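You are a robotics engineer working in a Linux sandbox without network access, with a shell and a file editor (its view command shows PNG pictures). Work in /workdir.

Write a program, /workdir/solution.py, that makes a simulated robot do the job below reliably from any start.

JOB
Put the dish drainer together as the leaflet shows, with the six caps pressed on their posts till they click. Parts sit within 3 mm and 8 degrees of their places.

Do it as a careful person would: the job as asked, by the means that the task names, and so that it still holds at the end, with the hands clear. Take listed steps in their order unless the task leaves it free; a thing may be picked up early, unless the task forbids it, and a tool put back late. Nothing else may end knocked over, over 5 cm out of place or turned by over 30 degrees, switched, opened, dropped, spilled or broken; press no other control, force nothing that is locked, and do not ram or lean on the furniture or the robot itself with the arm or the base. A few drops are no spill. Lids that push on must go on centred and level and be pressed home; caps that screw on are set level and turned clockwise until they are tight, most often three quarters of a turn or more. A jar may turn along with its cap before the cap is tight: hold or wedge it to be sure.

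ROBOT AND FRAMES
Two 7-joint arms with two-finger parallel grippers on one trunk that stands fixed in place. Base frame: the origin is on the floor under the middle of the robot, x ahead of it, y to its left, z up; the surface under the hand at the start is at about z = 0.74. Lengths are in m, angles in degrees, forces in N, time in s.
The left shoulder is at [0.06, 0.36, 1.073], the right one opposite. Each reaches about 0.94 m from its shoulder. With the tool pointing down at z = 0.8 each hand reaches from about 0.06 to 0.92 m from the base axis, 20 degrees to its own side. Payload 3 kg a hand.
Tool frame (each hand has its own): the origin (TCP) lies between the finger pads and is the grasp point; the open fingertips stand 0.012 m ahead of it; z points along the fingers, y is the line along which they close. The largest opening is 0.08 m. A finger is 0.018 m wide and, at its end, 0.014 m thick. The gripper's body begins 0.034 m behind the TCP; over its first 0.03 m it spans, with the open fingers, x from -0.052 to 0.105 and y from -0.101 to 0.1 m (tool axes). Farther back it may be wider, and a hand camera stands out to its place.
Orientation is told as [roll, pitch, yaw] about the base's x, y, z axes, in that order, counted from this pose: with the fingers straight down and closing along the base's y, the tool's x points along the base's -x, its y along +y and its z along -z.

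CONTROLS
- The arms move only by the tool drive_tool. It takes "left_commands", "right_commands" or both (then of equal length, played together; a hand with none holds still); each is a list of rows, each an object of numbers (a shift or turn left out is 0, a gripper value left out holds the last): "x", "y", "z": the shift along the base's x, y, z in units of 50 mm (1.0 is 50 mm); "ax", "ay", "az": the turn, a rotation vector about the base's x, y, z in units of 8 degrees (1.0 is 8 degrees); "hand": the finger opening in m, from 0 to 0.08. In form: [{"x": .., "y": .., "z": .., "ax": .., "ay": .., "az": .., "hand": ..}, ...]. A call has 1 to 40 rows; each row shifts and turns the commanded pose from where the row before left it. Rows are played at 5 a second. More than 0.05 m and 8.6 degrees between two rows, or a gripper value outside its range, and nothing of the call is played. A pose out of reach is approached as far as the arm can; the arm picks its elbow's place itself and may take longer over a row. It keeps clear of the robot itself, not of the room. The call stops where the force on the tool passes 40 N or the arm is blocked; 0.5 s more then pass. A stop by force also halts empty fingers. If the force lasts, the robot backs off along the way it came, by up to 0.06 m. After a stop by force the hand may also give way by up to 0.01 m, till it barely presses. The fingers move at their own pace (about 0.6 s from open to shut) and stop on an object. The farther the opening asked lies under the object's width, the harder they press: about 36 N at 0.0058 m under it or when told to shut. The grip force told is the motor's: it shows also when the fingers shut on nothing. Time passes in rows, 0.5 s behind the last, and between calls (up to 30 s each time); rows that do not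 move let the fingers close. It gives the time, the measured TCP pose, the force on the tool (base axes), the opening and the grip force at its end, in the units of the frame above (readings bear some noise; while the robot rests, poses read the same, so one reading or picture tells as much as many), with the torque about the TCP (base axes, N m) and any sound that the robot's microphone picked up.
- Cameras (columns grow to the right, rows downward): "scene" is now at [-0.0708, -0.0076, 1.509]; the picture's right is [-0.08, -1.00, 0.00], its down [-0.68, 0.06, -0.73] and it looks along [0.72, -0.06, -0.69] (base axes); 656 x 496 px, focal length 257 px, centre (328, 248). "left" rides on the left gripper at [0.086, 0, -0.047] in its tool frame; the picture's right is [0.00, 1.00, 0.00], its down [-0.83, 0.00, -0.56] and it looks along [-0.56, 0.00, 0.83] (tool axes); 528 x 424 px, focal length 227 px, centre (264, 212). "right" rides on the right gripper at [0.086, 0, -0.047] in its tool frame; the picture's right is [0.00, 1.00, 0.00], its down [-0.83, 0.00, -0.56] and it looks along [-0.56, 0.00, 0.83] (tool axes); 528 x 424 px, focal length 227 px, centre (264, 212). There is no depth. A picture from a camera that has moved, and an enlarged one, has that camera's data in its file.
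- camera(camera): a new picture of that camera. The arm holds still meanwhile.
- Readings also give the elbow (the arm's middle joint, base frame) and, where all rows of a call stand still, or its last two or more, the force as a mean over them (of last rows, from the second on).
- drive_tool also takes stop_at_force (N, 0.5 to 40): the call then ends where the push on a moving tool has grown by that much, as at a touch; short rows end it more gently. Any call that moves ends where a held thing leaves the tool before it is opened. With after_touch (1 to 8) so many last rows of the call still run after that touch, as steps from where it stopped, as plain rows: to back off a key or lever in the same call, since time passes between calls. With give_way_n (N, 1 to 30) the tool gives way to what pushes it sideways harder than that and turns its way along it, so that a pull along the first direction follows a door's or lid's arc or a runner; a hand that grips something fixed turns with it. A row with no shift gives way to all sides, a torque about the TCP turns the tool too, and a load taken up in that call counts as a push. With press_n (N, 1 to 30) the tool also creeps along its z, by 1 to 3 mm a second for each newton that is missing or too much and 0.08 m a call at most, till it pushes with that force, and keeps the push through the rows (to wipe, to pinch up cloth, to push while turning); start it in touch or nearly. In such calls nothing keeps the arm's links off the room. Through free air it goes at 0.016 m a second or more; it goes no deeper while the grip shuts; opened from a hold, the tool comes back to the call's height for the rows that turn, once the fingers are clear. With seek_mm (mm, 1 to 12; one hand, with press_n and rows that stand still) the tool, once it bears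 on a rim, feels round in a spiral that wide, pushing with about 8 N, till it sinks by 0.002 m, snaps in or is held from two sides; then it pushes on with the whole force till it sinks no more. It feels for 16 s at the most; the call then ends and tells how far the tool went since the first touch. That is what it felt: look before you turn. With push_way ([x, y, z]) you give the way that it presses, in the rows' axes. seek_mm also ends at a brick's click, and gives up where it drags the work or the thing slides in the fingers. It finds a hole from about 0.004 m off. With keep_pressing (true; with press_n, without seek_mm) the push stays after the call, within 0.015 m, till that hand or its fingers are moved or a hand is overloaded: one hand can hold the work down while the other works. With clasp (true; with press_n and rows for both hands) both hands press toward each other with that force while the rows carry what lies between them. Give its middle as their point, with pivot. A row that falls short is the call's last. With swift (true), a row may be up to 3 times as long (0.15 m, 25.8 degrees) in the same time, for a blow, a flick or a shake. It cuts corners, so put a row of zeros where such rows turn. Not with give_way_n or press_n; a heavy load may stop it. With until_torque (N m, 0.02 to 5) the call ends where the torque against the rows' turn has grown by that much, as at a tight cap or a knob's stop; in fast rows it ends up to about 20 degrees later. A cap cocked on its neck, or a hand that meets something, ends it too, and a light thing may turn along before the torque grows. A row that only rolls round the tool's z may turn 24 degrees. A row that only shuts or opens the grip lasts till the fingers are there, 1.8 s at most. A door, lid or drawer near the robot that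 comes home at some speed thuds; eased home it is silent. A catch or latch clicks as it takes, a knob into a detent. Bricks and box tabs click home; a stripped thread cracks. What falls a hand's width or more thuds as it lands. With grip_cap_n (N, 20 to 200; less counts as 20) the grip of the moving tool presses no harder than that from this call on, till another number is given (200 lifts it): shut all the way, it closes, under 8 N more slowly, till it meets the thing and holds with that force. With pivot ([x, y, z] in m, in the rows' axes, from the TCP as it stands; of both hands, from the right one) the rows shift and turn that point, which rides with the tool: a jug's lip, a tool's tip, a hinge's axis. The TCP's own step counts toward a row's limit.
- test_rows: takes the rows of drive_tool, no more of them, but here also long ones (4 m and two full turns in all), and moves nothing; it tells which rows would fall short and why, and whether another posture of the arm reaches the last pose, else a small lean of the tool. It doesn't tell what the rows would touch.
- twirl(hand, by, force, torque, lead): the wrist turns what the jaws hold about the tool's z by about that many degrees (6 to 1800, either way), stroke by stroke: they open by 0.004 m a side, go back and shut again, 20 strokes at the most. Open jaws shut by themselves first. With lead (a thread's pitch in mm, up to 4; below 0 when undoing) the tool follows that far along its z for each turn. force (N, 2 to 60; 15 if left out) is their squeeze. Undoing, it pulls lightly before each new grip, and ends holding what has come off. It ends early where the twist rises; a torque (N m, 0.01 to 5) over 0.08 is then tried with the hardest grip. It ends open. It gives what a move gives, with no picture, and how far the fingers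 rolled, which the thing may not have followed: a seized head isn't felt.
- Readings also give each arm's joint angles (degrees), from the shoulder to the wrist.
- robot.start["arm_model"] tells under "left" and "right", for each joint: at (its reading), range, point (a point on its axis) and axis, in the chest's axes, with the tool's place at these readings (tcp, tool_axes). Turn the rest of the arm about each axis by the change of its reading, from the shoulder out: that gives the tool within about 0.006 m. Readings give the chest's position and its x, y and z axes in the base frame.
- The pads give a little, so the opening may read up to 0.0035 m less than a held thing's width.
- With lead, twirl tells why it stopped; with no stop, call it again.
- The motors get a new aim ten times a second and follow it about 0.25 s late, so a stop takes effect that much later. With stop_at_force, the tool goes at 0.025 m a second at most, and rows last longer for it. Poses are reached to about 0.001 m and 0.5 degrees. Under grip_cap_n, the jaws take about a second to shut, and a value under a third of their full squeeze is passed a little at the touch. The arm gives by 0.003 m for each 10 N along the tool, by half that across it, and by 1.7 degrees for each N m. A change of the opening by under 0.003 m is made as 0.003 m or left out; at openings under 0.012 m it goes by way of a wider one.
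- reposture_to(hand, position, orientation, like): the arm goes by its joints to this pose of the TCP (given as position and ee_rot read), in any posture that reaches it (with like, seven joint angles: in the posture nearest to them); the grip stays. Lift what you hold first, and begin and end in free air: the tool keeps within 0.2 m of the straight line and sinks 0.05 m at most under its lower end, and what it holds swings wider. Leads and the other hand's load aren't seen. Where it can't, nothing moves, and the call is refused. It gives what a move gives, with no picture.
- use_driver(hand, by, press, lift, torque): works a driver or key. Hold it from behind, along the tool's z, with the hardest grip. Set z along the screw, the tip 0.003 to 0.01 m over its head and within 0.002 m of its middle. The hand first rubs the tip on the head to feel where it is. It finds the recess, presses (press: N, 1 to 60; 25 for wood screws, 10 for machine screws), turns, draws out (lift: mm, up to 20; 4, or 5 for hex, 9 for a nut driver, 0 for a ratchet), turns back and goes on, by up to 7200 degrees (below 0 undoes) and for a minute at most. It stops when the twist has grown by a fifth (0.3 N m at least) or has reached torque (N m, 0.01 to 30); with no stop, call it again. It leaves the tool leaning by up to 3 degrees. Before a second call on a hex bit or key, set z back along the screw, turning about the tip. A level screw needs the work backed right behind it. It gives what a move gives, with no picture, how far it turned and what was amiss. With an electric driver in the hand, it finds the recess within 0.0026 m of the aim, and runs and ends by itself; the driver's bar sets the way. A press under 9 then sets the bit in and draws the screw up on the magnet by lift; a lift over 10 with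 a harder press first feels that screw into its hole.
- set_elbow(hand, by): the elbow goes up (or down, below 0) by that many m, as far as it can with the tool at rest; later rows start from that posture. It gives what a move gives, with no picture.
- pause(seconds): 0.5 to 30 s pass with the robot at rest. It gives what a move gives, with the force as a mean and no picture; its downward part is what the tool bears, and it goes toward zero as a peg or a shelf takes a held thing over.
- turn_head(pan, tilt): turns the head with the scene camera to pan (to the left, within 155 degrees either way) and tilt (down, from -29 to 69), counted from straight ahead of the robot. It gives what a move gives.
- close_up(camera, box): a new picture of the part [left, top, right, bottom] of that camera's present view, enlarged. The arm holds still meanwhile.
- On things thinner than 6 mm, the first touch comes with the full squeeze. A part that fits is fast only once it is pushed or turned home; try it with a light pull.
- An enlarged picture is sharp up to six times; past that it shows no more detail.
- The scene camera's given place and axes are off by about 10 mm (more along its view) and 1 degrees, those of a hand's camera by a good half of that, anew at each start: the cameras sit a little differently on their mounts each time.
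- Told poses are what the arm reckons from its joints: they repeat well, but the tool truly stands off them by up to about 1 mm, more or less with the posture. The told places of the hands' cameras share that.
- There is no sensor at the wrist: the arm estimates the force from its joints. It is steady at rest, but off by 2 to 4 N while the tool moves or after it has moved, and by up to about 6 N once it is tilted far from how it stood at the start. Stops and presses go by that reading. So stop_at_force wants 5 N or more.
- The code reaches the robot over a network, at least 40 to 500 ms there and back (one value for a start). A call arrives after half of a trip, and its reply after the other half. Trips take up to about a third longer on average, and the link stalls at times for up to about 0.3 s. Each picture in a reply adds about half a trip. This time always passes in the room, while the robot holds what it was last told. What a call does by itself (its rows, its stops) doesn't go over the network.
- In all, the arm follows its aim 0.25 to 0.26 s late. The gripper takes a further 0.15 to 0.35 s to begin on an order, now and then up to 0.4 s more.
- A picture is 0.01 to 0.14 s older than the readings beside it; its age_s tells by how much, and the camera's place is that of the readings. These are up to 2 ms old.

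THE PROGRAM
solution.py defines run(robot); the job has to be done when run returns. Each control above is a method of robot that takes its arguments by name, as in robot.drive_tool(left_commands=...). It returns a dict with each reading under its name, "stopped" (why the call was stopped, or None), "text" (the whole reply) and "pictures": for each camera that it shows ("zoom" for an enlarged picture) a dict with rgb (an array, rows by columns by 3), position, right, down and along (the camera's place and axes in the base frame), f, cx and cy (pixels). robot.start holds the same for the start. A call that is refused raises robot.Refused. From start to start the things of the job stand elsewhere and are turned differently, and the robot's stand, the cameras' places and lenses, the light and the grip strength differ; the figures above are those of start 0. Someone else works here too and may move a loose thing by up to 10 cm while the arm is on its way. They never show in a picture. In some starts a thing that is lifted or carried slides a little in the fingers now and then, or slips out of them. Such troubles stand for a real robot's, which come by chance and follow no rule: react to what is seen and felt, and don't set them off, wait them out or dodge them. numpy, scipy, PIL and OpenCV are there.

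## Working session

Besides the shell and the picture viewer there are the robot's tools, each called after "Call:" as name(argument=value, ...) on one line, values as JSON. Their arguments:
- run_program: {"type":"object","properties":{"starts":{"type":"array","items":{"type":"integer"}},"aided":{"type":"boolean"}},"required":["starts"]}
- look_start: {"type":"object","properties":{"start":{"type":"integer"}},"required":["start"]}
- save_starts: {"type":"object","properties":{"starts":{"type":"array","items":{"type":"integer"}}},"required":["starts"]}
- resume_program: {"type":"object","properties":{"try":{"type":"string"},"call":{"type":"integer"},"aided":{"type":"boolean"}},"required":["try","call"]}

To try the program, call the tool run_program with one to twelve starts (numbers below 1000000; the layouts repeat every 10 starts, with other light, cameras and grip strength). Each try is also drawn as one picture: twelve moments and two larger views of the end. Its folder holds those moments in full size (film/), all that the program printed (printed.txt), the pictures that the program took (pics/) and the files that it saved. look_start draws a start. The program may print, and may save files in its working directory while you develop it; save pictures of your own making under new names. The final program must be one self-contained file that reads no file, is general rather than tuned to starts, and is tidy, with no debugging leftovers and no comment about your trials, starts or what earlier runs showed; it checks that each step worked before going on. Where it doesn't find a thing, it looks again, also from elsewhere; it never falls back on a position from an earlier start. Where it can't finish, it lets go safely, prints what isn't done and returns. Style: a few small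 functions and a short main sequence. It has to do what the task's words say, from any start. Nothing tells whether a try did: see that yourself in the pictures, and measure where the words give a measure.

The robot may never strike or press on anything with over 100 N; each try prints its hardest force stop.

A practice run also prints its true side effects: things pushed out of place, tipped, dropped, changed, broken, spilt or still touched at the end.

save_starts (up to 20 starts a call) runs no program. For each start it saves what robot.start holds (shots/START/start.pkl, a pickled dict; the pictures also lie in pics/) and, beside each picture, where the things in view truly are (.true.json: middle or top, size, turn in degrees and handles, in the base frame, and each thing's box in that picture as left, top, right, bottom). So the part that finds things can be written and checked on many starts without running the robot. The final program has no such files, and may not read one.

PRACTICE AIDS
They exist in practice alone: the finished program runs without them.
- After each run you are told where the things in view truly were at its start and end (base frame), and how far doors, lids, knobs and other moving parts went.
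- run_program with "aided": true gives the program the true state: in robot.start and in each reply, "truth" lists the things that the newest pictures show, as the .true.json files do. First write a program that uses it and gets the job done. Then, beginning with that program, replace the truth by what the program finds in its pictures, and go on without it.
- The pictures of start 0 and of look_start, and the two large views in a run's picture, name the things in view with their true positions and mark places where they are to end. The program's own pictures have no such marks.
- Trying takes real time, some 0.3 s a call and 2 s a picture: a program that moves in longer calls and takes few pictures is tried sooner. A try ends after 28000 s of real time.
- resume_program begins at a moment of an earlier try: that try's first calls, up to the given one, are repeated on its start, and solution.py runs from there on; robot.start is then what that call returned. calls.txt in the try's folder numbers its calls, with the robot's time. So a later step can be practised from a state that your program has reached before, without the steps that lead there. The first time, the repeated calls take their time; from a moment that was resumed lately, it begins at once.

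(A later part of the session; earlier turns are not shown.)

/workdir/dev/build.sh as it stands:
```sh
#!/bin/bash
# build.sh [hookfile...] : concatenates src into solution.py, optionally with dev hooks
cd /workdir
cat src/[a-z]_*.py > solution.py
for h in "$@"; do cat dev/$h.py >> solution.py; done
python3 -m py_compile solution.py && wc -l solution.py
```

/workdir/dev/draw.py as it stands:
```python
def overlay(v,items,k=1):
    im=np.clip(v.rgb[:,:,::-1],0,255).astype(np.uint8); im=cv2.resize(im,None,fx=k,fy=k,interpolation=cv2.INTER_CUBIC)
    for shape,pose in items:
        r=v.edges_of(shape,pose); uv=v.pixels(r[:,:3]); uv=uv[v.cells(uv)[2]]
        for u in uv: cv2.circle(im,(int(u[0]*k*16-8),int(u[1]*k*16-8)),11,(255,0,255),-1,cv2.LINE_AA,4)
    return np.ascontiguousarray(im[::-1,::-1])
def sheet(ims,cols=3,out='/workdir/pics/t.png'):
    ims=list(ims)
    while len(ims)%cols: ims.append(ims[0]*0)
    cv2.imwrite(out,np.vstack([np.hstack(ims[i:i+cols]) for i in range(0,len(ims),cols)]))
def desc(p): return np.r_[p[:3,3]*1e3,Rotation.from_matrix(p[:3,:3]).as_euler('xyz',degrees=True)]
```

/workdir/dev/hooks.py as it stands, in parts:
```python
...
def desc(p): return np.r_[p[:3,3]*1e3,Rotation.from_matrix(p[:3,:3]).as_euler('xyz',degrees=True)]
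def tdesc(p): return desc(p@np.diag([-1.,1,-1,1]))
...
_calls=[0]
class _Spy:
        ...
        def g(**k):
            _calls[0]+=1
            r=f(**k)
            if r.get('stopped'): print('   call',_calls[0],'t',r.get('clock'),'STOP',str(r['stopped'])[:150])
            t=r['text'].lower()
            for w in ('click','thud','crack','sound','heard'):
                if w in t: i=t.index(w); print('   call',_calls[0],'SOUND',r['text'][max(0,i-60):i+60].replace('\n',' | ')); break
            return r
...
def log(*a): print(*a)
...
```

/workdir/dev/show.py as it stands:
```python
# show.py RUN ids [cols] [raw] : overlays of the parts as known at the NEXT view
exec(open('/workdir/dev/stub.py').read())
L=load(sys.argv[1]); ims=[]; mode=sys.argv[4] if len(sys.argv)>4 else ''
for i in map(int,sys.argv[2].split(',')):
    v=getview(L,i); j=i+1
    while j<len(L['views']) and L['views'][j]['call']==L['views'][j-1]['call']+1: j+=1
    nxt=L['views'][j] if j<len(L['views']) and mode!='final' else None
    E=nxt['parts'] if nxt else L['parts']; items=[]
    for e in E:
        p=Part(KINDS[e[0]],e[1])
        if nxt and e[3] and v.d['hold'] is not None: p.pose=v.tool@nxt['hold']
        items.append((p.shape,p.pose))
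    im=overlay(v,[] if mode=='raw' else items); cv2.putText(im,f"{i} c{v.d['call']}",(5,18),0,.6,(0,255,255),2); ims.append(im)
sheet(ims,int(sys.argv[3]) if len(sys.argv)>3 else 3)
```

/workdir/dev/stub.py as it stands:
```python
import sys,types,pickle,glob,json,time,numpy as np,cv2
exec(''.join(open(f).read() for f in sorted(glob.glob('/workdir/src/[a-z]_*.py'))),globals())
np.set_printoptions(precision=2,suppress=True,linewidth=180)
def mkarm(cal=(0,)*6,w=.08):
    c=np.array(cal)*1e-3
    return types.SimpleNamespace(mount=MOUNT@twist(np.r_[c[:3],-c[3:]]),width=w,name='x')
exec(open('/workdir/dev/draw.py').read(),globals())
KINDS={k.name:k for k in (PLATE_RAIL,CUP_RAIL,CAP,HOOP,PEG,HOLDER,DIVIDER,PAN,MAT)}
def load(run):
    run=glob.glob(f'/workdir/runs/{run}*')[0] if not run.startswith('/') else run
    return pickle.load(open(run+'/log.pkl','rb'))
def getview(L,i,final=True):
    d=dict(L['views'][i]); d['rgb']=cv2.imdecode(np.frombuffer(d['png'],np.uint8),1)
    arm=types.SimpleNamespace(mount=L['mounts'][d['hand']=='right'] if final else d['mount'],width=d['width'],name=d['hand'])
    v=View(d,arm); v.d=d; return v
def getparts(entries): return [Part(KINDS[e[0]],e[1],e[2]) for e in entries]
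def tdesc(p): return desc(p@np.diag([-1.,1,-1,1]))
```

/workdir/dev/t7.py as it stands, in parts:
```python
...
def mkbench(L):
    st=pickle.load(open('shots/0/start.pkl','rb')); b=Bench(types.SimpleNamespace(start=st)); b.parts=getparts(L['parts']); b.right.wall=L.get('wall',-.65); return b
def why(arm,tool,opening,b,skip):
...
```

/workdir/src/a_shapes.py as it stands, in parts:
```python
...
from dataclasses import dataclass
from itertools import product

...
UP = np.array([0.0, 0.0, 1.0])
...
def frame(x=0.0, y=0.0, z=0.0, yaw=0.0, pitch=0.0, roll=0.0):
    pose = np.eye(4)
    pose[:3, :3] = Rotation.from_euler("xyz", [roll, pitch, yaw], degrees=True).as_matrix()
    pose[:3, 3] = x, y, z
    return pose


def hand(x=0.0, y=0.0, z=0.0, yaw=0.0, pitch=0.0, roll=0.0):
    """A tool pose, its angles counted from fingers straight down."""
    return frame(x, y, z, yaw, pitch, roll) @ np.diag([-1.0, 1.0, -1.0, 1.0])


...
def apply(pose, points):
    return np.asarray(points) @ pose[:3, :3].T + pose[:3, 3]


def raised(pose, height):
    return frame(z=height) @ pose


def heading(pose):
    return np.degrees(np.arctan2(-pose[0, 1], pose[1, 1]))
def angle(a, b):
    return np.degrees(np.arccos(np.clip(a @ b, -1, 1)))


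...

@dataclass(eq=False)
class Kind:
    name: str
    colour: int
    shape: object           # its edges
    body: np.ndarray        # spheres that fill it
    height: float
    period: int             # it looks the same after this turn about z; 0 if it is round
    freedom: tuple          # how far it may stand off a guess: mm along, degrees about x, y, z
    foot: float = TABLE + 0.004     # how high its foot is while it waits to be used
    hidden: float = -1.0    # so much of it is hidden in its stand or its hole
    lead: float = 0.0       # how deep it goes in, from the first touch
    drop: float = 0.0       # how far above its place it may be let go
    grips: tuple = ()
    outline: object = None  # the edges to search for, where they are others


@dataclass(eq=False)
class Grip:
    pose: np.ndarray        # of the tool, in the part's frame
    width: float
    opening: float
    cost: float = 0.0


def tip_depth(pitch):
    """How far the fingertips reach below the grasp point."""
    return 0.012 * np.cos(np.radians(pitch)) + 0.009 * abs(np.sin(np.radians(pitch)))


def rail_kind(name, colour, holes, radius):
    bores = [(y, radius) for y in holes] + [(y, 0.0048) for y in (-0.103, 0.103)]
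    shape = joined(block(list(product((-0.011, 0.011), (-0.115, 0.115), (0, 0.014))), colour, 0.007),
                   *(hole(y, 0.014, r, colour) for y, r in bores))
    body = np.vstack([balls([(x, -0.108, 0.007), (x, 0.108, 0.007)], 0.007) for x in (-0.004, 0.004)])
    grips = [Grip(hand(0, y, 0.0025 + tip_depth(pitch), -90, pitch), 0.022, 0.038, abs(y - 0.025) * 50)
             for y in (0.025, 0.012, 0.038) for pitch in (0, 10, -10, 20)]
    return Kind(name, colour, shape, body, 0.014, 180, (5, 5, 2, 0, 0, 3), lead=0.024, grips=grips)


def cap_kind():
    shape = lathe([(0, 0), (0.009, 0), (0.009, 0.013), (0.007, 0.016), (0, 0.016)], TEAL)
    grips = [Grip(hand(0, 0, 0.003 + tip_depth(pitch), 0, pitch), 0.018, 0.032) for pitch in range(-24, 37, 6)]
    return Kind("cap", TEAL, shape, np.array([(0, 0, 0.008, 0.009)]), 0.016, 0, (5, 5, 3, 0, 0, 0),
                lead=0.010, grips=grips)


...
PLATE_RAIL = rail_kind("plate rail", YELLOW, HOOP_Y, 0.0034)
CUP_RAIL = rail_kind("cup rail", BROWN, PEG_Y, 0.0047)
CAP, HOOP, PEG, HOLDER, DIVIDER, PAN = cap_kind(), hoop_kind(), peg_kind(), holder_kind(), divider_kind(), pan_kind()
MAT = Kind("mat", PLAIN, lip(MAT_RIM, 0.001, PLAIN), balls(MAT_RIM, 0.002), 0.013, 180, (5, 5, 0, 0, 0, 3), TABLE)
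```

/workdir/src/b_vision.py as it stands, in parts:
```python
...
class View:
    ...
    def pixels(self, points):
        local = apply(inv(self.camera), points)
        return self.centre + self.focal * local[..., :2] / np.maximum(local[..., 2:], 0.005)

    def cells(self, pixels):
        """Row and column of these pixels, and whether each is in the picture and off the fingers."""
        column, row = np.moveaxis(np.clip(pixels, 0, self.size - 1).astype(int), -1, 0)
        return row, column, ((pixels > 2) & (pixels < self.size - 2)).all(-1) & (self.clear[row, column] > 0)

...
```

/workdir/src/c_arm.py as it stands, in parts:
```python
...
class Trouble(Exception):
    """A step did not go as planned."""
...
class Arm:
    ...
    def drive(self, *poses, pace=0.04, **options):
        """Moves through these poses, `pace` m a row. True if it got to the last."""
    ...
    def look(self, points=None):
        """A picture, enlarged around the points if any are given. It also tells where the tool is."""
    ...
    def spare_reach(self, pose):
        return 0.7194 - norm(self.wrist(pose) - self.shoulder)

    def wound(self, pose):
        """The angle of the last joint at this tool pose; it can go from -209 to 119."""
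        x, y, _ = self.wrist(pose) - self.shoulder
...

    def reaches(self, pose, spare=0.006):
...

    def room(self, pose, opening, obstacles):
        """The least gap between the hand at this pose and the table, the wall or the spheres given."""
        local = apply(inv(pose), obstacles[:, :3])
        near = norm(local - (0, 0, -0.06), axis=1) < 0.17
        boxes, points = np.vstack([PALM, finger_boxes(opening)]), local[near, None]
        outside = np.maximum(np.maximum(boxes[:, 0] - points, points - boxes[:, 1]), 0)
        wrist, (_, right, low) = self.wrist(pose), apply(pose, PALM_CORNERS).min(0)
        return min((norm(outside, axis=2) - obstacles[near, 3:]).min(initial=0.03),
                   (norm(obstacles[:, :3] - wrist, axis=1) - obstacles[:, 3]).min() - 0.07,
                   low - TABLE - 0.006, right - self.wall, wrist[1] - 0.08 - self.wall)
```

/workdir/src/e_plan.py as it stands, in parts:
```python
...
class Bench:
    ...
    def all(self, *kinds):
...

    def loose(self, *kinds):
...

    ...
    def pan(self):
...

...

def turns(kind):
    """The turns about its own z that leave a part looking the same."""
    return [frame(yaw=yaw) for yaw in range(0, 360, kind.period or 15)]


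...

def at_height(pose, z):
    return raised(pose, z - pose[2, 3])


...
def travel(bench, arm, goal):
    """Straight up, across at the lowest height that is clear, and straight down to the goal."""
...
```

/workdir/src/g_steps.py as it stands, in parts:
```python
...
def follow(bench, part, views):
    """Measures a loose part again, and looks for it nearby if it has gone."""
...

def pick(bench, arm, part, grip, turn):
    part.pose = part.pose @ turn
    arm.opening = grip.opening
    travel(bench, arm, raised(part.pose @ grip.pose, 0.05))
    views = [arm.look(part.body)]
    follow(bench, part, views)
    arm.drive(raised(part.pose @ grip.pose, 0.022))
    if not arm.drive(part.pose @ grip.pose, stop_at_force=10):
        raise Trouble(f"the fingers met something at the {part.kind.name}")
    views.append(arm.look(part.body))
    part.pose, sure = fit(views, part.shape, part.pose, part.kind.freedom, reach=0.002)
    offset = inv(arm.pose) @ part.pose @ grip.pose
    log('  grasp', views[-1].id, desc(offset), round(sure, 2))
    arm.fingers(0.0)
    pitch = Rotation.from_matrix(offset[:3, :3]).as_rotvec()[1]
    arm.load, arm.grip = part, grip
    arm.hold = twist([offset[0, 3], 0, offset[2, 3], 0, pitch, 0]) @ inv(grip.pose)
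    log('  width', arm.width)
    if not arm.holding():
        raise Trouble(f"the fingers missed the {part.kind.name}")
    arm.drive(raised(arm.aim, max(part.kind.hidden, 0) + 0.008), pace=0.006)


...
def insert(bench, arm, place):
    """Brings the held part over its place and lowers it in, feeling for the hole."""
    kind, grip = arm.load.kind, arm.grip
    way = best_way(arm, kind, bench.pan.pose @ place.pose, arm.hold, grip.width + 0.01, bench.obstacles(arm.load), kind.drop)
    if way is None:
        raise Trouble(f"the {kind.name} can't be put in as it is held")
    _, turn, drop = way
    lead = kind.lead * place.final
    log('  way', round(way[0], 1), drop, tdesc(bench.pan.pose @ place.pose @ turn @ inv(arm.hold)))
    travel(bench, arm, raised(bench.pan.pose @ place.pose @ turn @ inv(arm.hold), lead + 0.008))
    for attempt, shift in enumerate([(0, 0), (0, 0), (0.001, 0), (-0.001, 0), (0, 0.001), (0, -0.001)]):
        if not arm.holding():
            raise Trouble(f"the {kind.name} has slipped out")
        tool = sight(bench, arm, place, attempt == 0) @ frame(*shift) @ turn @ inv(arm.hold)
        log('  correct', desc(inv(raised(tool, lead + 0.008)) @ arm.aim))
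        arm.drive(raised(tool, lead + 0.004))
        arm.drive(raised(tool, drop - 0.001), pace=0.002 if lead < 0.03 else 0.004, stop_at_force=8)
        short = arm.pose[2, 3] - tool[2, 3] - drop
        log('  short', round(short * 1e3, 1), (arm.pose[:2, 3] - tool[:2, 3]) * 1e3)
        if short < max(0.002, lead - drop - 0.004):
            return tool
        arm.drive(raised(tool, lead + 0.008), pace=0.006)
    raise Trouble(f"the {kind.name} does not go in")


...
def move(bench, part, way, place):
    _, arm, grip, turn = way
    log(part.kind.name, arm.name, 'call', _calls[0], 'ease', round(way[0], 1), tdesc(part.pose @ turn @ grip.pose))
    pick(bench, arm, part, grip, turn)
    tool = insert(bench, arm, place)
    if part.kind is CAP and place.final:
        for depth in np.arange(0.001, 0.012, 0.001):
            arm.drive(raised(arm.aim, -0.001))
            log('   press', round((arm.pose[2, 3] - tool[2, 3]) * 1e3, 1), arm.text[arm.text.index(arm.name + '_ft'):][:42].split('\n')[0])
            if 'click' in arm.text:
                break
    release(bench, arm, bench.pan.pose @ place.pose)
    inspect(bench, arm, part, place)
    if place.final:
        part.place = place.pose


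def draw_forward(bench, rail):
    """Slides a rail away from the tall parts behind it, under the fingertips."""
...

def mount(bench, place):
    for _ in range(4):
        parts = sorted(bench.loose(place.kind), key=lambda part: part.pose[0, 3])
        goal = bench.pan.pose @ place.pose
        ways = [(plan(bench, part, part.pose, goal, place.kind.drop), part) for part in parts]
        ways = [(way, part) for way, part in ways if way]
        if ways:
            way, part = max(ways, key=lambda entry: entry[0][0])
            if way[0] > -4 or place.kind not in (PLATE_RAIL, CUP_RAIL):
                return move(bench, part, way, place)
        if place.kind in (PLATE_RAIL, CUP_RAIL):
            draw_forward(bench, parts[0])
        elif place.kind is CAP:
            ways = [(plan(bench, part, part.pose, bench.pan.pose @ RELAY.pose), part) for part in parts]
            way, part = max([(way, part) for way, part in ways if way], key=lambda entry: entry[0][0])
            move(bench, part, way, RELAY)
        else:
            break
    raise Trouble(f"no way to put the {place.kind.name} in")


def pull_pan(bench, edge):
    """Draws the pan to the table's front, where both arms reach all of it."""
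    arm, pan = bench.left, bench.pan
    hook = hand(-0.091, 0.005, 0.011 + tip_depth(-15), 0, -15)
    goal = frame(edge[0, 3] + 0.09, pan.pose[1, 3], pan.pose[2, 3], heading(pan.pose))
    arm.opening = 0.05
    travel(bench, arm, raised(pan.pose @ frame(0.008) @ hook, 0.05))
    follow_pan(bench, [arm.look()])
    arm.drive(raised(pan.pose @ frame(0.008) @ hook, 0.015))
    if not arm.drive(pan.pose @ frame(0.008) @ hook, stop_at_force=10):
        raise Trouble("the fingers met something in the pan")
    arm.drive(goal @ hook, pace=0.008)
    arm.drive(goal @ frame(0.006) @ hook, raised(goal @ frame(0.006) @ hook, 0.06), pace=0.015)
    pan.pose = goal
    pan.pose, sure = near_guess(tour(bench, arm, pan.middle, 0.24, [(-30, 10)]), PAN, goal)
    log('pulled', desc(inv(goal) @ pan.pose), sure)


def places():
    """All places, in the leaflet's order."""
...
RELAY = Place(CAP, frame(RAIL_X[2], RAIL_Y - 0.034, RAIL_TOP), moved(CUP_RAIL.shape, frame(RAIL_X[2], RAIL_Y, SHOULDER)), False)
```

```bash
cd /workdir; python3 - <<'EOF'
import re
def sub(path,a,b,cnt=1):
    s=open(path).read(); assert a in s,(path,a); open(path,'w').write(s.replace(a,b,cnt))
A='src/a_shapes.py'
sub(A,'''def raised(pose, height):
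    return frame(z=height) @ pose
''','''def raised(pose, height):
    pose = pose.copy()
    pose[2, 3] += height
    return pose
''')
sub(A,'''    opening: float
    cost: float = 0.0
''','''    opening: float
    cost: float = 0.0
    slide: float = 0.0      # the open jaws stand this far off the part and push it along as they shut

    @property
    def start(self):
        return self.pose @ frame(y=self.slide)
''')
sub(A,'''    grips = [Grip(hand(0, y, 0.0025 + tip_depth(pitch), -90, pitch), 0.022, 0.038, abs(y - 0.025) * 50)
             for y in (0.025, 0.012, 0.038) for pitch in (0, 10, -10, 20)]
''','''    grips = [Grip(hand(0, y, 0.0025 + tip_depth(pitch), -90, pitch), 0.022, opening, abs(y - 0.025) * 50 + cost)
             for y in (0.025, 0.012, 0.038) for pitch in (0, 10, -10, 20) for opening, cost in ((0.036, 0), (0.028, 2))]
''')
sub(A,'''    grips = [Grip(hand(0, 0, 0.003 + tip_depth(pitch), 0, pitch), 0.018, 0.032) for pitch in range(-24, 37, 6)]
''','''    jaws = [(0.032, 0, 0), (0.025, 2, 0)] + [(0.026 + 2 * abs(s), 5, s) for s in np.arange(-0.024, 0.025, 0.004)]
    grips = [Grip(hand(0, 0, 0.003 + tip_depth(pitch), 0, pitch), 0.018, *jaw) for jaw in jaws for pitch in range(-24, 37, 6)]
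''')
E='src/e_plan.py'
s=open(E).read()
i=s.index('def turns(kind)'); j=s.index('def at_height')
s=s[:i]+'''@dataclass(eq=False)
class Way:
    """How a hand gets at a part."""
    cost: float
    arm: Arm
    turn: np.ndarray        # a turn about its own z that leaves the part looking the same
    height: float           # the part is so far above the pose that was asked for
    grip: Grip = None


@cache
def turns(period):
    return [frame(yaw=yaw) for yaw in range(0, 360, period or 15)]


def effort(arm, tool):
    """How awkward a tool pose is for the arm: 0 at best, endless if it is out of reach."""
    if not (arm.reaches(tool) and arm.reaches(raised(tool, 0.07))):
        return np.inf
    return 100 * max(0.035 - arm.spare_reach(tool), 0) + angle(tool[:3, 2], -UP) / 12 + abs(arm.wound(tool) + 10) / 100


def crowding(arm, tool, opening, obstacles):
    """How tight the hand's way straight down to a tool pose is: 0 at best, endless if it is blocked."""
    room = 0.008
    for height in (0, 0.012, 0.025, 0.045, 0.07):
        room = min(room, arm.room(raised(tool, height), opening, obstacles))
        if room < 0.0015:
            return np.inf
    return 1000 * (0.008 - room)


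def best_way(arm, kind, pose, grasp, opening, obstacles, drop=0.0, limit=np.inf):
    """The best way, if one costs less than `limit`, to have the tool at `grasp` on a part at `pose`."""
    options = [(turn, height, raised(pose @ turn @ grasp, height))
               for turn, height in product(turns(kind.period), np.linspace(0, drop, 4 if drop else 1))]
    efforts, best = [effort(arm, tool) + 100 * height for _, height, tool in options], None
    for number in np.argsort(efforts):
        if efforts[number] >= limit:
            break
        turn, height, tool = options[number]
        cost = efforts[number] + crowding(arm, tool, opening, obstacles)
        if cost < limit:
            limit, best = cost, Way(cost, arm, turn, height)
    return best


def plan(bench, part, start, goal, drop=0.0, limit=np.inf):
    """The best way, if one costs less than `limit`, to take a part from one pose to another."""
    kind, obstacles, best = part.kind, bench.obstacles(part), None
    near, far = (obstacles[norm(obstacles[:, :2] - pose[:2, 3], axis=1) < 0.25] for pose in (start, goal))
    for grip, arm in product(sorted(kind.grips, key=lambda grip: grip.cost), bench.arms):
        if grip.cost >= limit or max(norm(pose[:3, 3] - arm.shoulder) for pose in (start, goal)) > 0.98:
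            continue
        take = best_way(arm, kind, start, grip.start, grip.opening, near, 0, limit - grip.cost)
        put = take and best_way(arm, kind, goal, grip.pose, grip.width + 0.01, far, drop, limit - grip.cost - take.cost)
        if put:
            limit = grip.cost + take.cost + put.cost
            best = Way(limit, arm, take.turn, 0.0, grip)
    return best


'''+s[j:]
open(E,'w').write(s)
sub(A,'from itertools import product','from functools import cache\nfrom itertools import product')
sub('src/c_arm.py',"- obstacles[:, 3]).min() - 0.07","- obstacles[:, 3]).min(initial=1) - 0.07")
EOF
cat > dev/t6.py <<'EOF'
exec(open('/workdir/dev/t7.py').read().split("if __name__")[0])
for r in sys.argv[1].split(','):
    L=load(r); b=mkbench(L)
    if r=='009_start0': b.pan.pose[1,3]=-.063
    if r=='009_start1': b.right.wall=-.71
    b.pan.pose[0,3]=.542+float(sys.argv[2])
    for pl in places():
        t=time.time(); goal=b.pan.pose@pl.pose
        if len(sys.argv)>3 and pl.kind.name not in sys.argv[3]: 
            p=b.loose(pl.kind)[0]; p.pose=goal; p.place=pl.pose; continue
        best=None; parts=sorted(b.loose(pl.kind),key=lambda p:p.pose[0,3])
        for p in parts[:1 if 'rail' in pl.kind.name else 6]:
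            w=plan(b,p,p.pose,goal,pl.kind.drop,best[0].cost if best else np.inf)
            if w: best=(w,p)
        if best:
            w,p=best; g=w.grip
            w2=best_way(w.arm,pl.kind,goal,g.pose,g.width+.01,b.obstacles(p),pl.kind.drop)
            print(pl.kind.name,round(w.cost,1),w.arm.name,tdesc(p.pose@w.turn@g.start).round(),round(g.opening,3),tdesc(goal@w2.turn@g.pose).round(),round(w2.height,3),round(time.time()-t,1))
        else: p=parts[0]; print(pl.kind.name,'NONE',desc(p.pose).round(),round(time.time()-t,1))
        p.pose=goal; p.place=pl.pose
EOF
python3 dev/t6.py 009_start1,011_start15 .09
```

```text
plate rail 8.2 left [627. 241. 760.   0.  -0. -90.] 0.028 [710. -49. 788.   0.  -0. -90.] 0.0 0.1
plate rail 3.5 left [681. 254. 761.   0. -10. -90.] 0.036 [632. -36. 789.   0. -10. -90.] 0.0 0.1
cup rail NONE [735. 216. 745.   0.  -0.  -0.] 0.0
cap 1.6 right [ 676. -371.  759.    0.   -0.   30.] 0.032 [710.  29. 802.  -0.   0.  90.] 0.0 1.0
cap 3.8 right [ 841. -350.  760.    0.   -6.  -60.] 0.032 [ 710. -177.  803.   -0.   -6.   90.] 0.0 1.6
cap 3.9 right [ 602. -291.  755.   -0.    0.   90.] 0.032 [632.  29. 802.  -0.   0.  90.] 0.0 1.2
cap 6.5 right [ 793. -308.  759.   -0.   -0.   15.] 0.074 [ 632. -177.  802.   -0.    0.   90.] 0.0 5.9
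cap 10.6 right [ 803. -426.  761.    0.  -18.  -75.] 0.074 [560.  30. 805.  -0. -18.  90.] 0.0 4.9
cap NONE [ 789. -584.  744.   -0.   -0.   -0.] 2.0
hoop 1.3 right [ 629. -518.  834.   -0.   -0.  -88.] 0.024 [671.   4. 864.  -0.  -0.  -0.] 0.0 0.3
hoop 5.7 right [ 681. -516.  834.    0.   -0.  -88.] 0.024 [671. -27. 864.  -0.  -0.  -0.] 0.0 0.8
hoop 5.7 right [ 733. -514.  834.    0.    0.  -88.] 0.024 [671. -58. 864.  -0.  -0.  -0.] 0.0 0.7
hoop 5.7 right [ 785. -512.  834.    0.    0.  -88.] 0.024 [671. -89. 864.  -0.  -0.  -0.] 0.0 0.5
hoop 7.4 right [ 837. -510.  834.    7.    0.  -88.] 0.024 [ 671. -120.  864.    7.   -0.   -0.] 0.0 0.3
hoop 11.4 right [ 889. -509.  834.   14.   -7.  -89.] 0.024 [ 671. -151.  864.   14.   -7.   -2.] 0.0 0.1
peg 0.3 left [794. 165. 844.  -0.   0. -45.] 0.03 [ 560. -142.  873.    0.   -0.  -60.] 0.0 0.3
peg 0.1 left [794. 215. 844.  -0.   0. -15.] 0.03 [560. -73. 873.   0.  -0. -45.] 0.0 0.2
peg 0.3 left [794. 115. 844.  -0.   0. -30.] 0.03 [560.  -5. 873.   0.  -0. -45.] 0.0 0.1
holder 9.3 left [828. 308. 828.   0. -21. -87.] 0.072 [ 660. -232.  831.   -0.  -21.   -0.] 0.012 0.2
divider 9.5 left [875. 160. 826.  -0. -27.   2.] 0.062 [ 660. -232.  833.   -0.  -28.   -0.] 0.03 0.1
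plate rail 5.8 left [624. 400. 760.  -0.   0.  87.] 0.028 [710. 151. 789.   0.  -0. -90.] 0.0 0.1
plate rail 3.9 left [682. 460. 761.   0. -10. -93.] 0.036 [632. 164. 790.   0. -10. -90.] 0.0 0.1
cup rail NONE [734. 420. 746.  -0.  -0.  -3.] 0.1
cap 5.0 left [ 697. -146.  762.    0.  -12.  -30.] 0.032 [710. 229. 805.   0. -12. -90.] 0.0 4.7
cap 2.7 right [ 804. -164.  760.    0.    0.  -60.] 0.032 [710.  23. 803.  -0.   0.  90.] 0.0 5.7
cap 6.8 left [ 592. -189.  760.   -0.   -0.  -75.] 0.074 [632. 229. 803.   0.  -0. -90.] 0.0 6.7
cap 4.8 right [ 816. -123.  759.   -0.    0.   90.] 0.032 [632.  23. 803.  -0.   0.  90.] 0.0 4.0
cap 6.9 right [ 755. -101.  760.    0.   -0.  -15.] 0.042 [560. 229. 803.  -0.   0.  90.] 0.0 3.7
cap 11.6 right [ 813. -221.  763.   -0.   36.  105.] 0.032 [560.  23. 806.  -0.  36.  90.] 0.0 2.1
hoop 4.8 right [ 635. -287.  835.    7.  -13.   86.] 0.024 [671. 204. 865.   7. -14.  -2.] 0.0 0.7
hoop 8.8 right [ 791. -292.  834.    7.   -6.   87.] 0.024 [671. 173. 865.   7.  -7.  -1.] 0.0 0.7
hoop 7.5 right [ 739. -291.  834.    0.    0.   88.] 0.024 [671. 142. 865.  -0.  -0.   0.] 0.0 0.6
hoop 5.7 right [ 687. -289.  835.    0.    1.   88.] 0.024 [671. 111. 865.  -0.  -0.   0.] 0.0 0.4
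hoop 7.2 right [ 843. -294.  835.   -0.    1.   88.] 0.024 [671.  80. 865.  -0.  -0.   0.] 0.0 0.3
hoop 11.3 right [ 896. -296.  834.   14.   -0.  -92.] 0.024 [671.  49. 865.  14.  -0.   0.] 0.0 0.1
peg 0.5 left [792. 366. 843.   1.   0. -45.] 0.03 [560.  57. 874.  -0.  -0. -45.] 0.0 0.3
peg 0.2 left [790. 315. 843.   0.  -2. -15.] 0.03 [560. 126. 874.  -0.  -0. -30.] 0.0 0.1
peg 0.2 left [794. 417. 844.   1.  -1.  -0.] 0.03 [560. 195. 874.  -0.  -0. -30.] 0.0 0.1
holder 4.9 left [ 823.  528.  824.    0.    7. -125.] 0.016 [617. -33. 828.   0.   7. -90.] 0.0 0.2
divider 5.7 left [872. 356. 826.  -0. -13.  -4.] 0.062 [660. -33. 834.  -0. -14.   0.] 0.02 0.1
```

```bash
cd /workdir; cat > dev/t8.py <<'EOF'
exec(open('/workdir/dev/t7.py').read().split("if __name__")[0])
L=load('009_start1'); b=mkbench(L); b.right.wall=-.71; b.pan.pose[0,3]=.632
p=sorted(b.all(CAP),key=lambda p:p.pose[1,3])[0]
res=[]
for g in p.kind.grips:
    for t in turns(0):
        T=p.pose@t@g.start
        if not b.right.reaches(T): continue
        r=min(b.right.room(raised(T,h),g.opening,b.obstacles(p)) for h in (0,.012,.025,.045,.07))
        res.append((r,T,g))
res.sort(key=lambda e:-e[0])
for r,T,g in res[:10]: print(round(r*1e3,1),tdesc(T).round(),round(g.opening,3),why(b.right,T,g.opening,b,p))
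import json,glob
for s in range(10):
    seen={}
    for k in (s,s+10):
      for f in glob.glob(f'shots/{k}/pics/*.true.json'):
        for e in json.load(open(f)):
            seen[(e['name'],tuple(np.round(e.get('middle',e.get('top')),2)))]=e
    print(s,[(n[:9],tuple(float(x) for x in e.get('middle',e.get('top'))[:2])) for (n,_),e in seen.items() if 'cap' in n or 'freez' in n])
EOF
python3 dev/t8.py; cat runs/011_start15/printed.txt | head -30
```

```text
-0.2 [ 765. -584.  761.   -0.  -12.   90.] 0.074 ([(np.float64(-0.2), 'hoop', 2, 0), (np.float64(-0.2), 'hoop', 2, 0.012)], np.float64(0.046), -111)
-0.2 [ 809. -584.  760.   -0.   -6.   90.] 0.066 ([(np.float64(-0.2), 'mat', 9, 0), (np.float64(0.9), 'hoop', 2, 0)], np.float64(0.012), -108)
-0.4 [ 765. -584.  760.   -0.   -6.   90.] 0.074 ([(np.float64(-0.4), 'hoop', 2, 0.012), (np.float64(-0.4), 'hoop', 2, 0.025)], np.float64(0.053), -109)
-0.6 [ 813. -584.  760.   -0.   -6.   90.] 0.074 ([(np.float64(-0.6), 'mat', 9, 0), (np.float64(3.9), 'hoop', 1, 0)], np.float64(0.008), -108)
-1.0 [ 809. -584.  760.    0.    6.  -90.] 0.066 ([(np.float64(-1.0), 'hoop', 4, 0), (np.float64(-1.0), 'hoop', 4, 0.012)], np.float64(0.012), 72)
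-1.3 [ 813. -584.  760.    0.    6.  -90.] 0.074 ([(np.float64(-1.3), 'hoop', 4, 0.012), (np.float64(-1.3), 'hoop', 4, 0.025)], np.float64(0.008), 72)
-2.0 [ 812. -590.  761.   -0.  -12.   75.] 0.074 ([(np.float64(-2.0), 'mat', 9, 0), (np.float64(-1.8), 'hoop', 0, 0)], np.float64(0.01), -95)
-2.0 [ 808. -589.  761.   -0.  -12.   75.] 0.066 ([(np.float64(-2.0), 'mat', 9, 0), (np.float64(-1.8), 'hoop', 0, 0)], np.float64(0.014), -95)
-2.0 [ 804. -588.  761.   -0.  -12.   75.] 0.058 ([(np.float64(-2.0), 'mat', 9, 0), (np.float64(-1.8), 'hoop', 0, 0)], np.float64(0.018), -95)
-2.0 [ 800. -587.  761.   -0.  -12.   75.] 0.05 ([(np.float64(-2.0), 'mat', 9, 0), (np.float64(-1.8), 'hoop', 0, 0)], np.float64(0.022), -95)
cal right [1, 2, 3, 4, 5, 6, 7] [ 0.58  4.5   3.15  0.08 -0.2  -0.66] [0.71 0.69 0.65 0.71 0.74 0.7  0.72]
cal left [11, 12, 13, 14, 15, 16, 17] [ 0.92 -4.48  0.6   0.02 -0.15 -0.59] [0.61 0.37 0.54 0.67 0.74 0.63 0.65]
edge [542.38  89.72 740.     0.     0.     0.  ] wall -0.5069466173102624
calls 49 views 23 real 204Traceback (most recent call last):
  File "/workdir/dev/t8.py", line 19, in <module>
    seen[(e['name'],tuple(np.round(e.get('middle',e.get('top')),2)))]=e
          ~^^^^^^^^
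TypeError: string indices must be integers, not 'str'
```

```bash
cd /workdir; head -c 600 shots/1/pics/000_right.true.json; echo; python3 - <<'EOF'
exec(open('/workdir/dev/stub.py').read())
for r in sorted(glob.glob('runs/009*')+glob.glob('runs/01[01]*')):
    try: L=pickle.load(open(r+'/log.pkl','rb'))
    except Exception as e: print(r,e); continue
    P=getparts(L['parts']); M=[p for p in P if p.kind is MAT]
    if not M: print(r,'no mat',[desc(p.pose)[[0,1]].round() for p in P if p.kind is CAP]); continue
    m=M[0].pose; 
    if m[0,0]<0: m=m@frame(yaw=180)
    print(r,'mat',desc(m)[[0,1,5]].round(),'hoop',[desc(inv(m)@p.pose)[[0,1]].round() for p in P if p.kind is HOOP][:1],'caps',[desc(inv(m)@p.pose)[[0,1]].round() for p in P if p.kind is CAP])
EOF
```

```text
{"time_s": 0.0, "things": [{"name": "plate rail", "centre": [0.628, 0.216, 0.751], "size": [0.23, 0.022, 0.014], "yaw": -90.0, "tilt": 0, "foot_top_z": [0.744, 0.758]}, {"name": "plate rail", "centre": [0.682, 0.216, 0.751], "size": [0.23, 0.022, 0.014], "yaw": -90.0, "tilt": 0, "foot_top_z": [0.744, 0.758]}, {"name": "cup rail", "centre": [0.736, 0.216, 0.751], "size": [0.23, 0.022, 0.014], "yaw": -90.0, "tilt": 0, "foot_top_z": [0.744, 0.758]}, {"name": "plate hoop", "centre": [0.629, -0.518, 0.791], "size": [0.09, 0.012, 0.092], "yaw": -88.0, "tilt": 0, "foot_top_z": [0.745, 0.837], "box": 
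runs/009_start0 mat [ 762. -390.   -3.] hoop [array([-80., -53.])] caps [array([32., 84.]), array([-34., 125.]), array([28., 37.]), array([120.,  38.]), array([ -90., -164.]), array([-123.,   35.])]
runs/009_start1 mat [ 758. -460.    3.] hoop [array([-80., -52.])] caps [array([ 89., 105.]), array([ 48., 126.]), array([-77.,  92.]), array([24., 26.]), array([  25., -125.]), array([-147.,  177.])]
runs/010_start12 no mat []
runs/010_start13 no mat []
runs/010_start14 no mat []
runs/010_start15 no mat []
runs/010_start16 no mat []
runs/010_start17 no mat []
runs/010_start18 no mat []
runs/010_start19 no mat []
runs/011_start15 mat [ 767. -236.   -2.] hoop [array([-131.,  -56.])] caps [array([46., 17.]), array([-18., 127.]), array([34., 74.]), array([-153.,   48.]), array([-73.,  88.]), array([ 45., 115.])]
```

```bash
cd /workdir; python3 - <<'EOF'
def sub(path,a,b,cnt=1):
    s=open(path).read(); assert a in s,(path,a); open(path,'w').write(s.replace(a,b,cnt))
G='src/g_steps.py'
sub(G,'''def pick(bench, arm, part, grip, turn):
    part.pose = part.pose @ turn
    arm.opening = grip.opening
    travel(bench, arm, raised(part.pose @ grip.pose, 0.05))
    views = [arm.look(part.body)]
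    follow(bench, part, views)
    arm.drive(raised(part.pose @ grip.pose, 0.022))
    if not arm.drive(part.pose @ grip.pose, stop_at_force=10):''','''def pick(bench, part, way):
    arm, grip = way.arm, way.grip
    part.pose = part.pose @ way.turn
    arm.opening = grip.opening
    travel(bench, arm, raised(part.pose @ grip.start, 0.05))
    views = [arm.look(part.body)]
    follow(bench, part, views)
    arm.drive(raised(part.pose @ grip.start, 0.022))
    if not arm.drive(part.pose @ grip.start, stop_at_force=10):''')
sub(G,'''    way = best_way(arm, kind, bench.pan.pose @ place.pose, arm.hold, grip.width + 0.01, bench.obstacles(arm.load), kind.drop)
''','''    way = best_way(arm, kind, bench.pan.pose @ place.pose, inv(arm.hold), grip.width + 0.01, bench.obstacles(arm.load), kind.drop)
''')
sub(G,"    _, turn, drop = way\n","    turn, drop = way.turn, way.height\n")
sub(G,"round(way[0], 1), drop","round(way.cost, 1), drop")
sub(G,'''    _, arm, grip, turn = way
    log(part.kind.name, arm.name, 'call', _calls[0], 'ease', round(way[0], 1), tdesc(part.pose @ turn @ grip.pose))
    pick(bench, arm, part, grip, turn)
''','''    arm = way.arm
    log(part.kind.name, arm.name, 'call', _calls[0], 'cost', round(way.cost, 1), tdesc(part.pose @ way.turn @ way.grip.start))
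    pick(bench, part, way)
''')
s=open(G).read()
i=s.index('def mount(bench'); j=s.index('def pull_pan')
s=s[:i]+'''def easiest(bench, parts, place):
    """Of these parts, the one that is easiest to bring to a place, and the way to take it."""
    best = None, None
    for part in parts:
        way = plan(bench, part, part.pose, bench.pan.pose @ place.pose, place.kind.drop, best[1].cost if best[1] else np.inf)
        best = (part, way) if way else best
    return best


def mount(bench, place):
    for _ in range(4):
        parts = sorted(bench.loose(place.kind), key=lambda part: part.pose[0, 3])
        rail = place.kind in (PLATE_RAIL, CUP_RAIL)
        part, way = easiest(bench, parts[:1] if rail else parts, place)
        if way:
            return move(bench, part, way, place)
        if rail:
            draw_forward(bench, parts[0])
        elif place.kind is CAP:
            move(bench, *easiest(bench, parts, RELAY), RELAY)
        else:
            break
    raise Trouble(f"no way to put the {place.kind.name} in")


'''+s[j:]
open(G,'w').write(s)
EOF
dev/build.sh hooks
```

```text
1300 solution.py
```

Call:
run_program(starts=[15])

```text
start 15: the program ran to its end; ended at 160 s after 63 calls; force stops 0; side effects: none; picture: runs/013_start15/film.png
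truly, at the start (base frame, m): plate rail middle [0.626, 0.426, 0.751], turned -93.0 degrees; plate rail middle [0.68, 0.423, 0.751], turned -93.0 degrees; cup rail middle [0.734, 0.42, 0.751], turned -93.0 degrees; plate hoop middle [0.635, -0.287, 0.791], turned -92.0 degrees; plate hoop middle [0.687, -0.289, 0.791], turned -92.0 degrees; plate hoop middle [0.739, -0.291, 0.791], turned -92.0 degrees; plate hoop middle [0.791, -0.293, 0.791], turned -92.0 degrees; plate hoop middle [0.843, -0.296, 0.791], turned -92.0 degrees; plate hoop middle [0.895, -0.298, 0.791], turned -92.0 degrees; cup peg middle [0.793, 0.417, 0.802], turned -93.0 degrees; cup peg middle [0.79, 0.367, 0.802], turned -93.0 degrees; cup peg middle [0.788, 0.317, 0.802], turned -93.0 degrees; cutlery holder middle [0.857, 0.504, 0.786], turned -125.0 degrees; cutlery divider middle [0.87, 0.358, 0.794], turned -93.0 degrees; post cap middle [0.616, -0.182, 0.752], turned -3.0 degrees; post cap middle [0.699, -0.147, 0.752], turned 59.0 degrees
truly, at the end (base frame, m): plate rail middle [0.626, 0.426, 0.751], turned -93.0 degrees; plate rail middle [0.68, 0.423, 0.751], turned -93.0 degrees; cup rail middle [0.734, 0.42, 0.751], turned -93.0 degrees; plate hoop middle [0.635, -0.287, 0.791], turned -92.0 degrees; plate hoop middle [0.687, -0.289, 0.791], turned -92.0 degrees; plate hoop middle [0.739, -0.291, 0.791], turned -92.0 degrees; plate hoop middle [0.791, -0.293, 0.791], turned -92.0 degrees; plate hoop middle [0.843, -0.296, 0.791], turned -92.0 degrees; plate hoop middle [0.895, -0.298, 0.791], turned -92.0 degrees; cup peg middle [0.793, 0.417, 0.802], turned -93.0 degrees; cup peg middle [0.79, 0.367, 0.802], turned -93.0 degrees; cup peg middle [0.788, 0.317, 0.802],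 turned -93.0 degrees; cutlery divider middle [0.87, 0.358, 0.794], turned -93.0 degrees; post cap middle [0.616, -0.182, 0.752], turned -3.0 degrees; post cap middle [0.699, -0.147, 0.752], turned 59.0 degrees; post cap middle [0.804, -0.165, 0.752], turned -62.0 degrees
cal right [1, 2, 3, 4, 5, 6, 7] [ 1.75  3.76  3.25 -0.13 -0.5   0.21] [0.74 0.67 0.66 0.69 0.73 0.67 0.71]
cal left [11, 12, 13, 14, 15, 16, 17] [ 1.11 -4.61  0.34 -0.03 -0.2  -0.5 ] [0.62 0.36 0.55 0.66 0.73 0.63 0.67]
  pan [-0.13  0.4  -0.19 -0.   -0.    0.04] 0.69
pulled [ 4.73 -0.61 -0.35 -0.   -0.    0.09] 0.6205815014699704
plate rail left call 61 cost 5.9 [627.02 450.38 760.16   0.    -0.   -93.25]
  follow [27] [ 0.05  0.14  0.44 -0.   -0.    0.  ] 0.09
Traceback (most recent call last):
  File "solution.py", line 1280, in run
    try: _run(_Spy(robot))
         ~~~~^^^^^^^^^^^^^
  File "solution.py", line 1238, in run
    mount(bench, place)
    ~~~~~^^^^^^^^^^^^^^
  File "solution.py", line 1189, in mount
    return move(bench, part, way, place)
  File "solution.py", line 1138, in move
    pick(bench, part, way)
    ~~~~^^^^^^^^^^^^^^^^^^
  File "solution.py", line 1055, in pick
    follow(bench, part, views)
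    ~~~~~~^^^^^^^^^^^^^^^^^^^^
  File "solution.py", line 1046, in follow
    raise Trouble(f"the {part.kind.name} is not where it was")
<run_path>.Trouble: the plate rail is not where it was

calls 63 views 28 real 230
```

```bash
cd /workdir; python3 dev/show.py 013 27,12,26 3 final
```

```text
(no output)
```

View /workdir/pics/t.png

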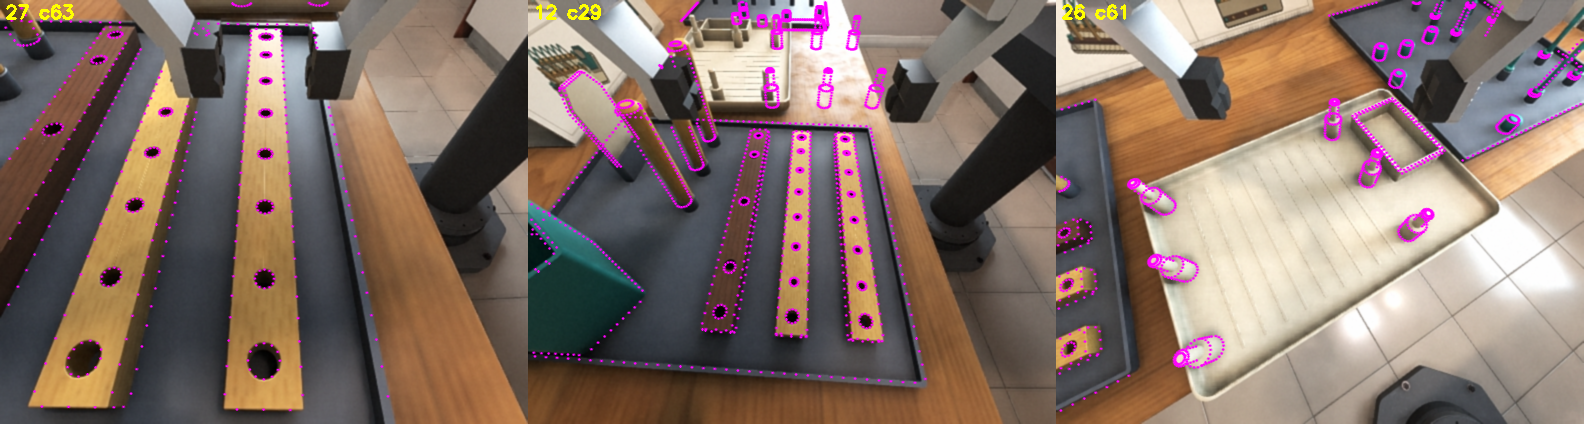

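```bash
cd /workdir; cat > dev/t9.py <<'EOF'
exec(open('/workdir/dev/stub.py').read())
L=load('013'); P=getparts(L['parts'])
for i in (27,11,12,13,14,17):
    v=getview(L,i)
    for p in [p for p in P if p.kind in (PLATE_RAIL,CUP_RAIL)]:
        pts=apply(p.pose,[(0.007,y,.014) for y in (-.09,-.03,.03,.09)])
        r,c,s=v.cells(v.pixels(pts)); rgb=v.rgb[r,c]; l=np.log(rgb+4)
        print(i,p.kind.name,rgb.round().astype(int).tolist(),'warm',l[:,0]-l[:,1],'gold',l[:,1]-l[:,2],v.colours[p.kind.colour,r,c])
EOF
python3 dev/t9.py
```

```text
27 plate rail [[251, 234, 209], [233, 204, 157], [189, 148, 92], [151, 114, 63]] warm [0.07 0.13 0.24 0.27] gold [0.11 0.26 0.46 0.56] [0.   0.   0.23 0.72]
27 plate rail [[131, 121, 110], [254, 221, 133], [216, 175, 99], [165, 127, 72]] warm [0.08 0.14 0.2  0.26] gold [0.09 0.49 0.55 0.55] [0.   0.97 1.   0.74]
27 cup rail [[139, 99, 79], [133, 88, 65], [108, 73, 55], [24, 16, 14]] warm [0.33 0.4  0.37 0.32] gold [0.22 0.3  0.27 0.13] [1.   1.   1.   0.53]
11 plate rail [[204, 158, 94], [226, 173, 93], [211, 159, 83], [203, 150, 78]] warm [0.25 0.26 0.28 0.3 ] gold [0.5  0.61 0.62 0.63] [0.52 1.   1.   1.  ]
11 plate rail [[208, 170, 101], [221, 178, 98], [222, 178, 97], [207, 158, 84]] warm [0.2  0.21 0.22 0.26] gold [0.51 0.58 0.59 0.61] [0.86 1.   1.   1.  ]
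11 cup rail [[97, 71, 57], [106, 69, 49], [100, 64, 46], [96, 63, 46]] warm [0.29 0.42 0.42 0.4 ] gold [0.21 0.31 0.31 0.29] [0.96 1.   1.   1.  ]
12 plate rail [[245, 212, 154], [215, 175, 112], [215, 172, 103], [195, 147, 80]] warm [0.14 0.2  0.22 0.28] gold [0.31 0.44 0.5  0.58] [0.   0.24 0.71 0.83]
12 plate rail [[239, 208, 144], [219, 183, 114], [212, 175, 104], [174, 134, 76]] warm [0.14 0.17 0.19 0.25] gold [0.36 0.46 0.5  0.55] [0.02 0.52 0.9  0.76]
12 cup rail [[118, 86, 72], [100, 71, 56], [98, 67, 52], [83, 58, 44]] warm [0.3  0.33 0.36 0.34] gold [0.17 0.23 0.24 0.26] [1. 1. 1. 1.]
13 plate rail [[217, 176, 108], [202, 156, 85], [189, 143, 78], [163, 119, 65]] warm [0.21 0.25 0.27 0.3 ] gold [0.47 0.59 0.59 0.59] [0.49 1.   0.91 0.73]
13 plate rail [[218, 178, 105], [215, 175, 99], [204, 164, 91], [167, 127, 69]] warm [0.2  0.2  0.21 0.27] gold [0.51 0.56 0.57 0.58] [0.89 1.   1.   0.92]
13 cup rail [[112, 78, 62], [102, 68, 50], [93, 62, 46], [77, 52, 40]] warm [0.34 0.39 0.38 0.36] gold [0.22 0.28 0.29 0.24] [1. 1. 1. 1.]
14 plate rail [[212, 169, 98], [197, 150, 79], [188, 140, 72], [214, 162, 82]] warm [0.22 0.26 0.29 0.27] gold [0.53 0.62 0.64 0.66] [0.87 1.   1.   1.  ]
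14 plate rail [[215, 174, 102], [212, 172, 95], [214, 172, 93], [216, 170, 88]] warm [0.2  0.2  0.21 0.24] gold [0.52 0.58 0.59 0.64] [0.95 1.   1.   1.  ]
14 cup rail [[95, 66, 52], [104, 66, 47], [100, 63, 44], [92, 61, 44]] warm [0.35 0.43 0.43 0.39] gold [0.23 0.33 0.33 0.3 ] [1. 1. 1. 1.]
17 plate rail [[224, 183, 105], [197, 150, 77], [187, 138, 71], [209, 157, 83]] warm [0.2  0.26 0.3  0.28] gold [0.54 0.65 0.63 0.61] [1. 1. 1. 1.]
17 plate rail [[232, 196, 116], [207, 168, 91], [207, 166, 90], [176, 135, 73]] warm [0.17 0.21 0.22 0.26] gold [0.51 0.59 0.59 0.59] [1. 1. 1. 1.]
17 cup rail [[109, 72, 55], [92, 61, 43], [91, 59, 42], [82, 56, 43]] warm [0.39 0.39 0.41 0.35] gold [0.26 0.32 0.31 0.26] [1. 1. 1. 1.]
```

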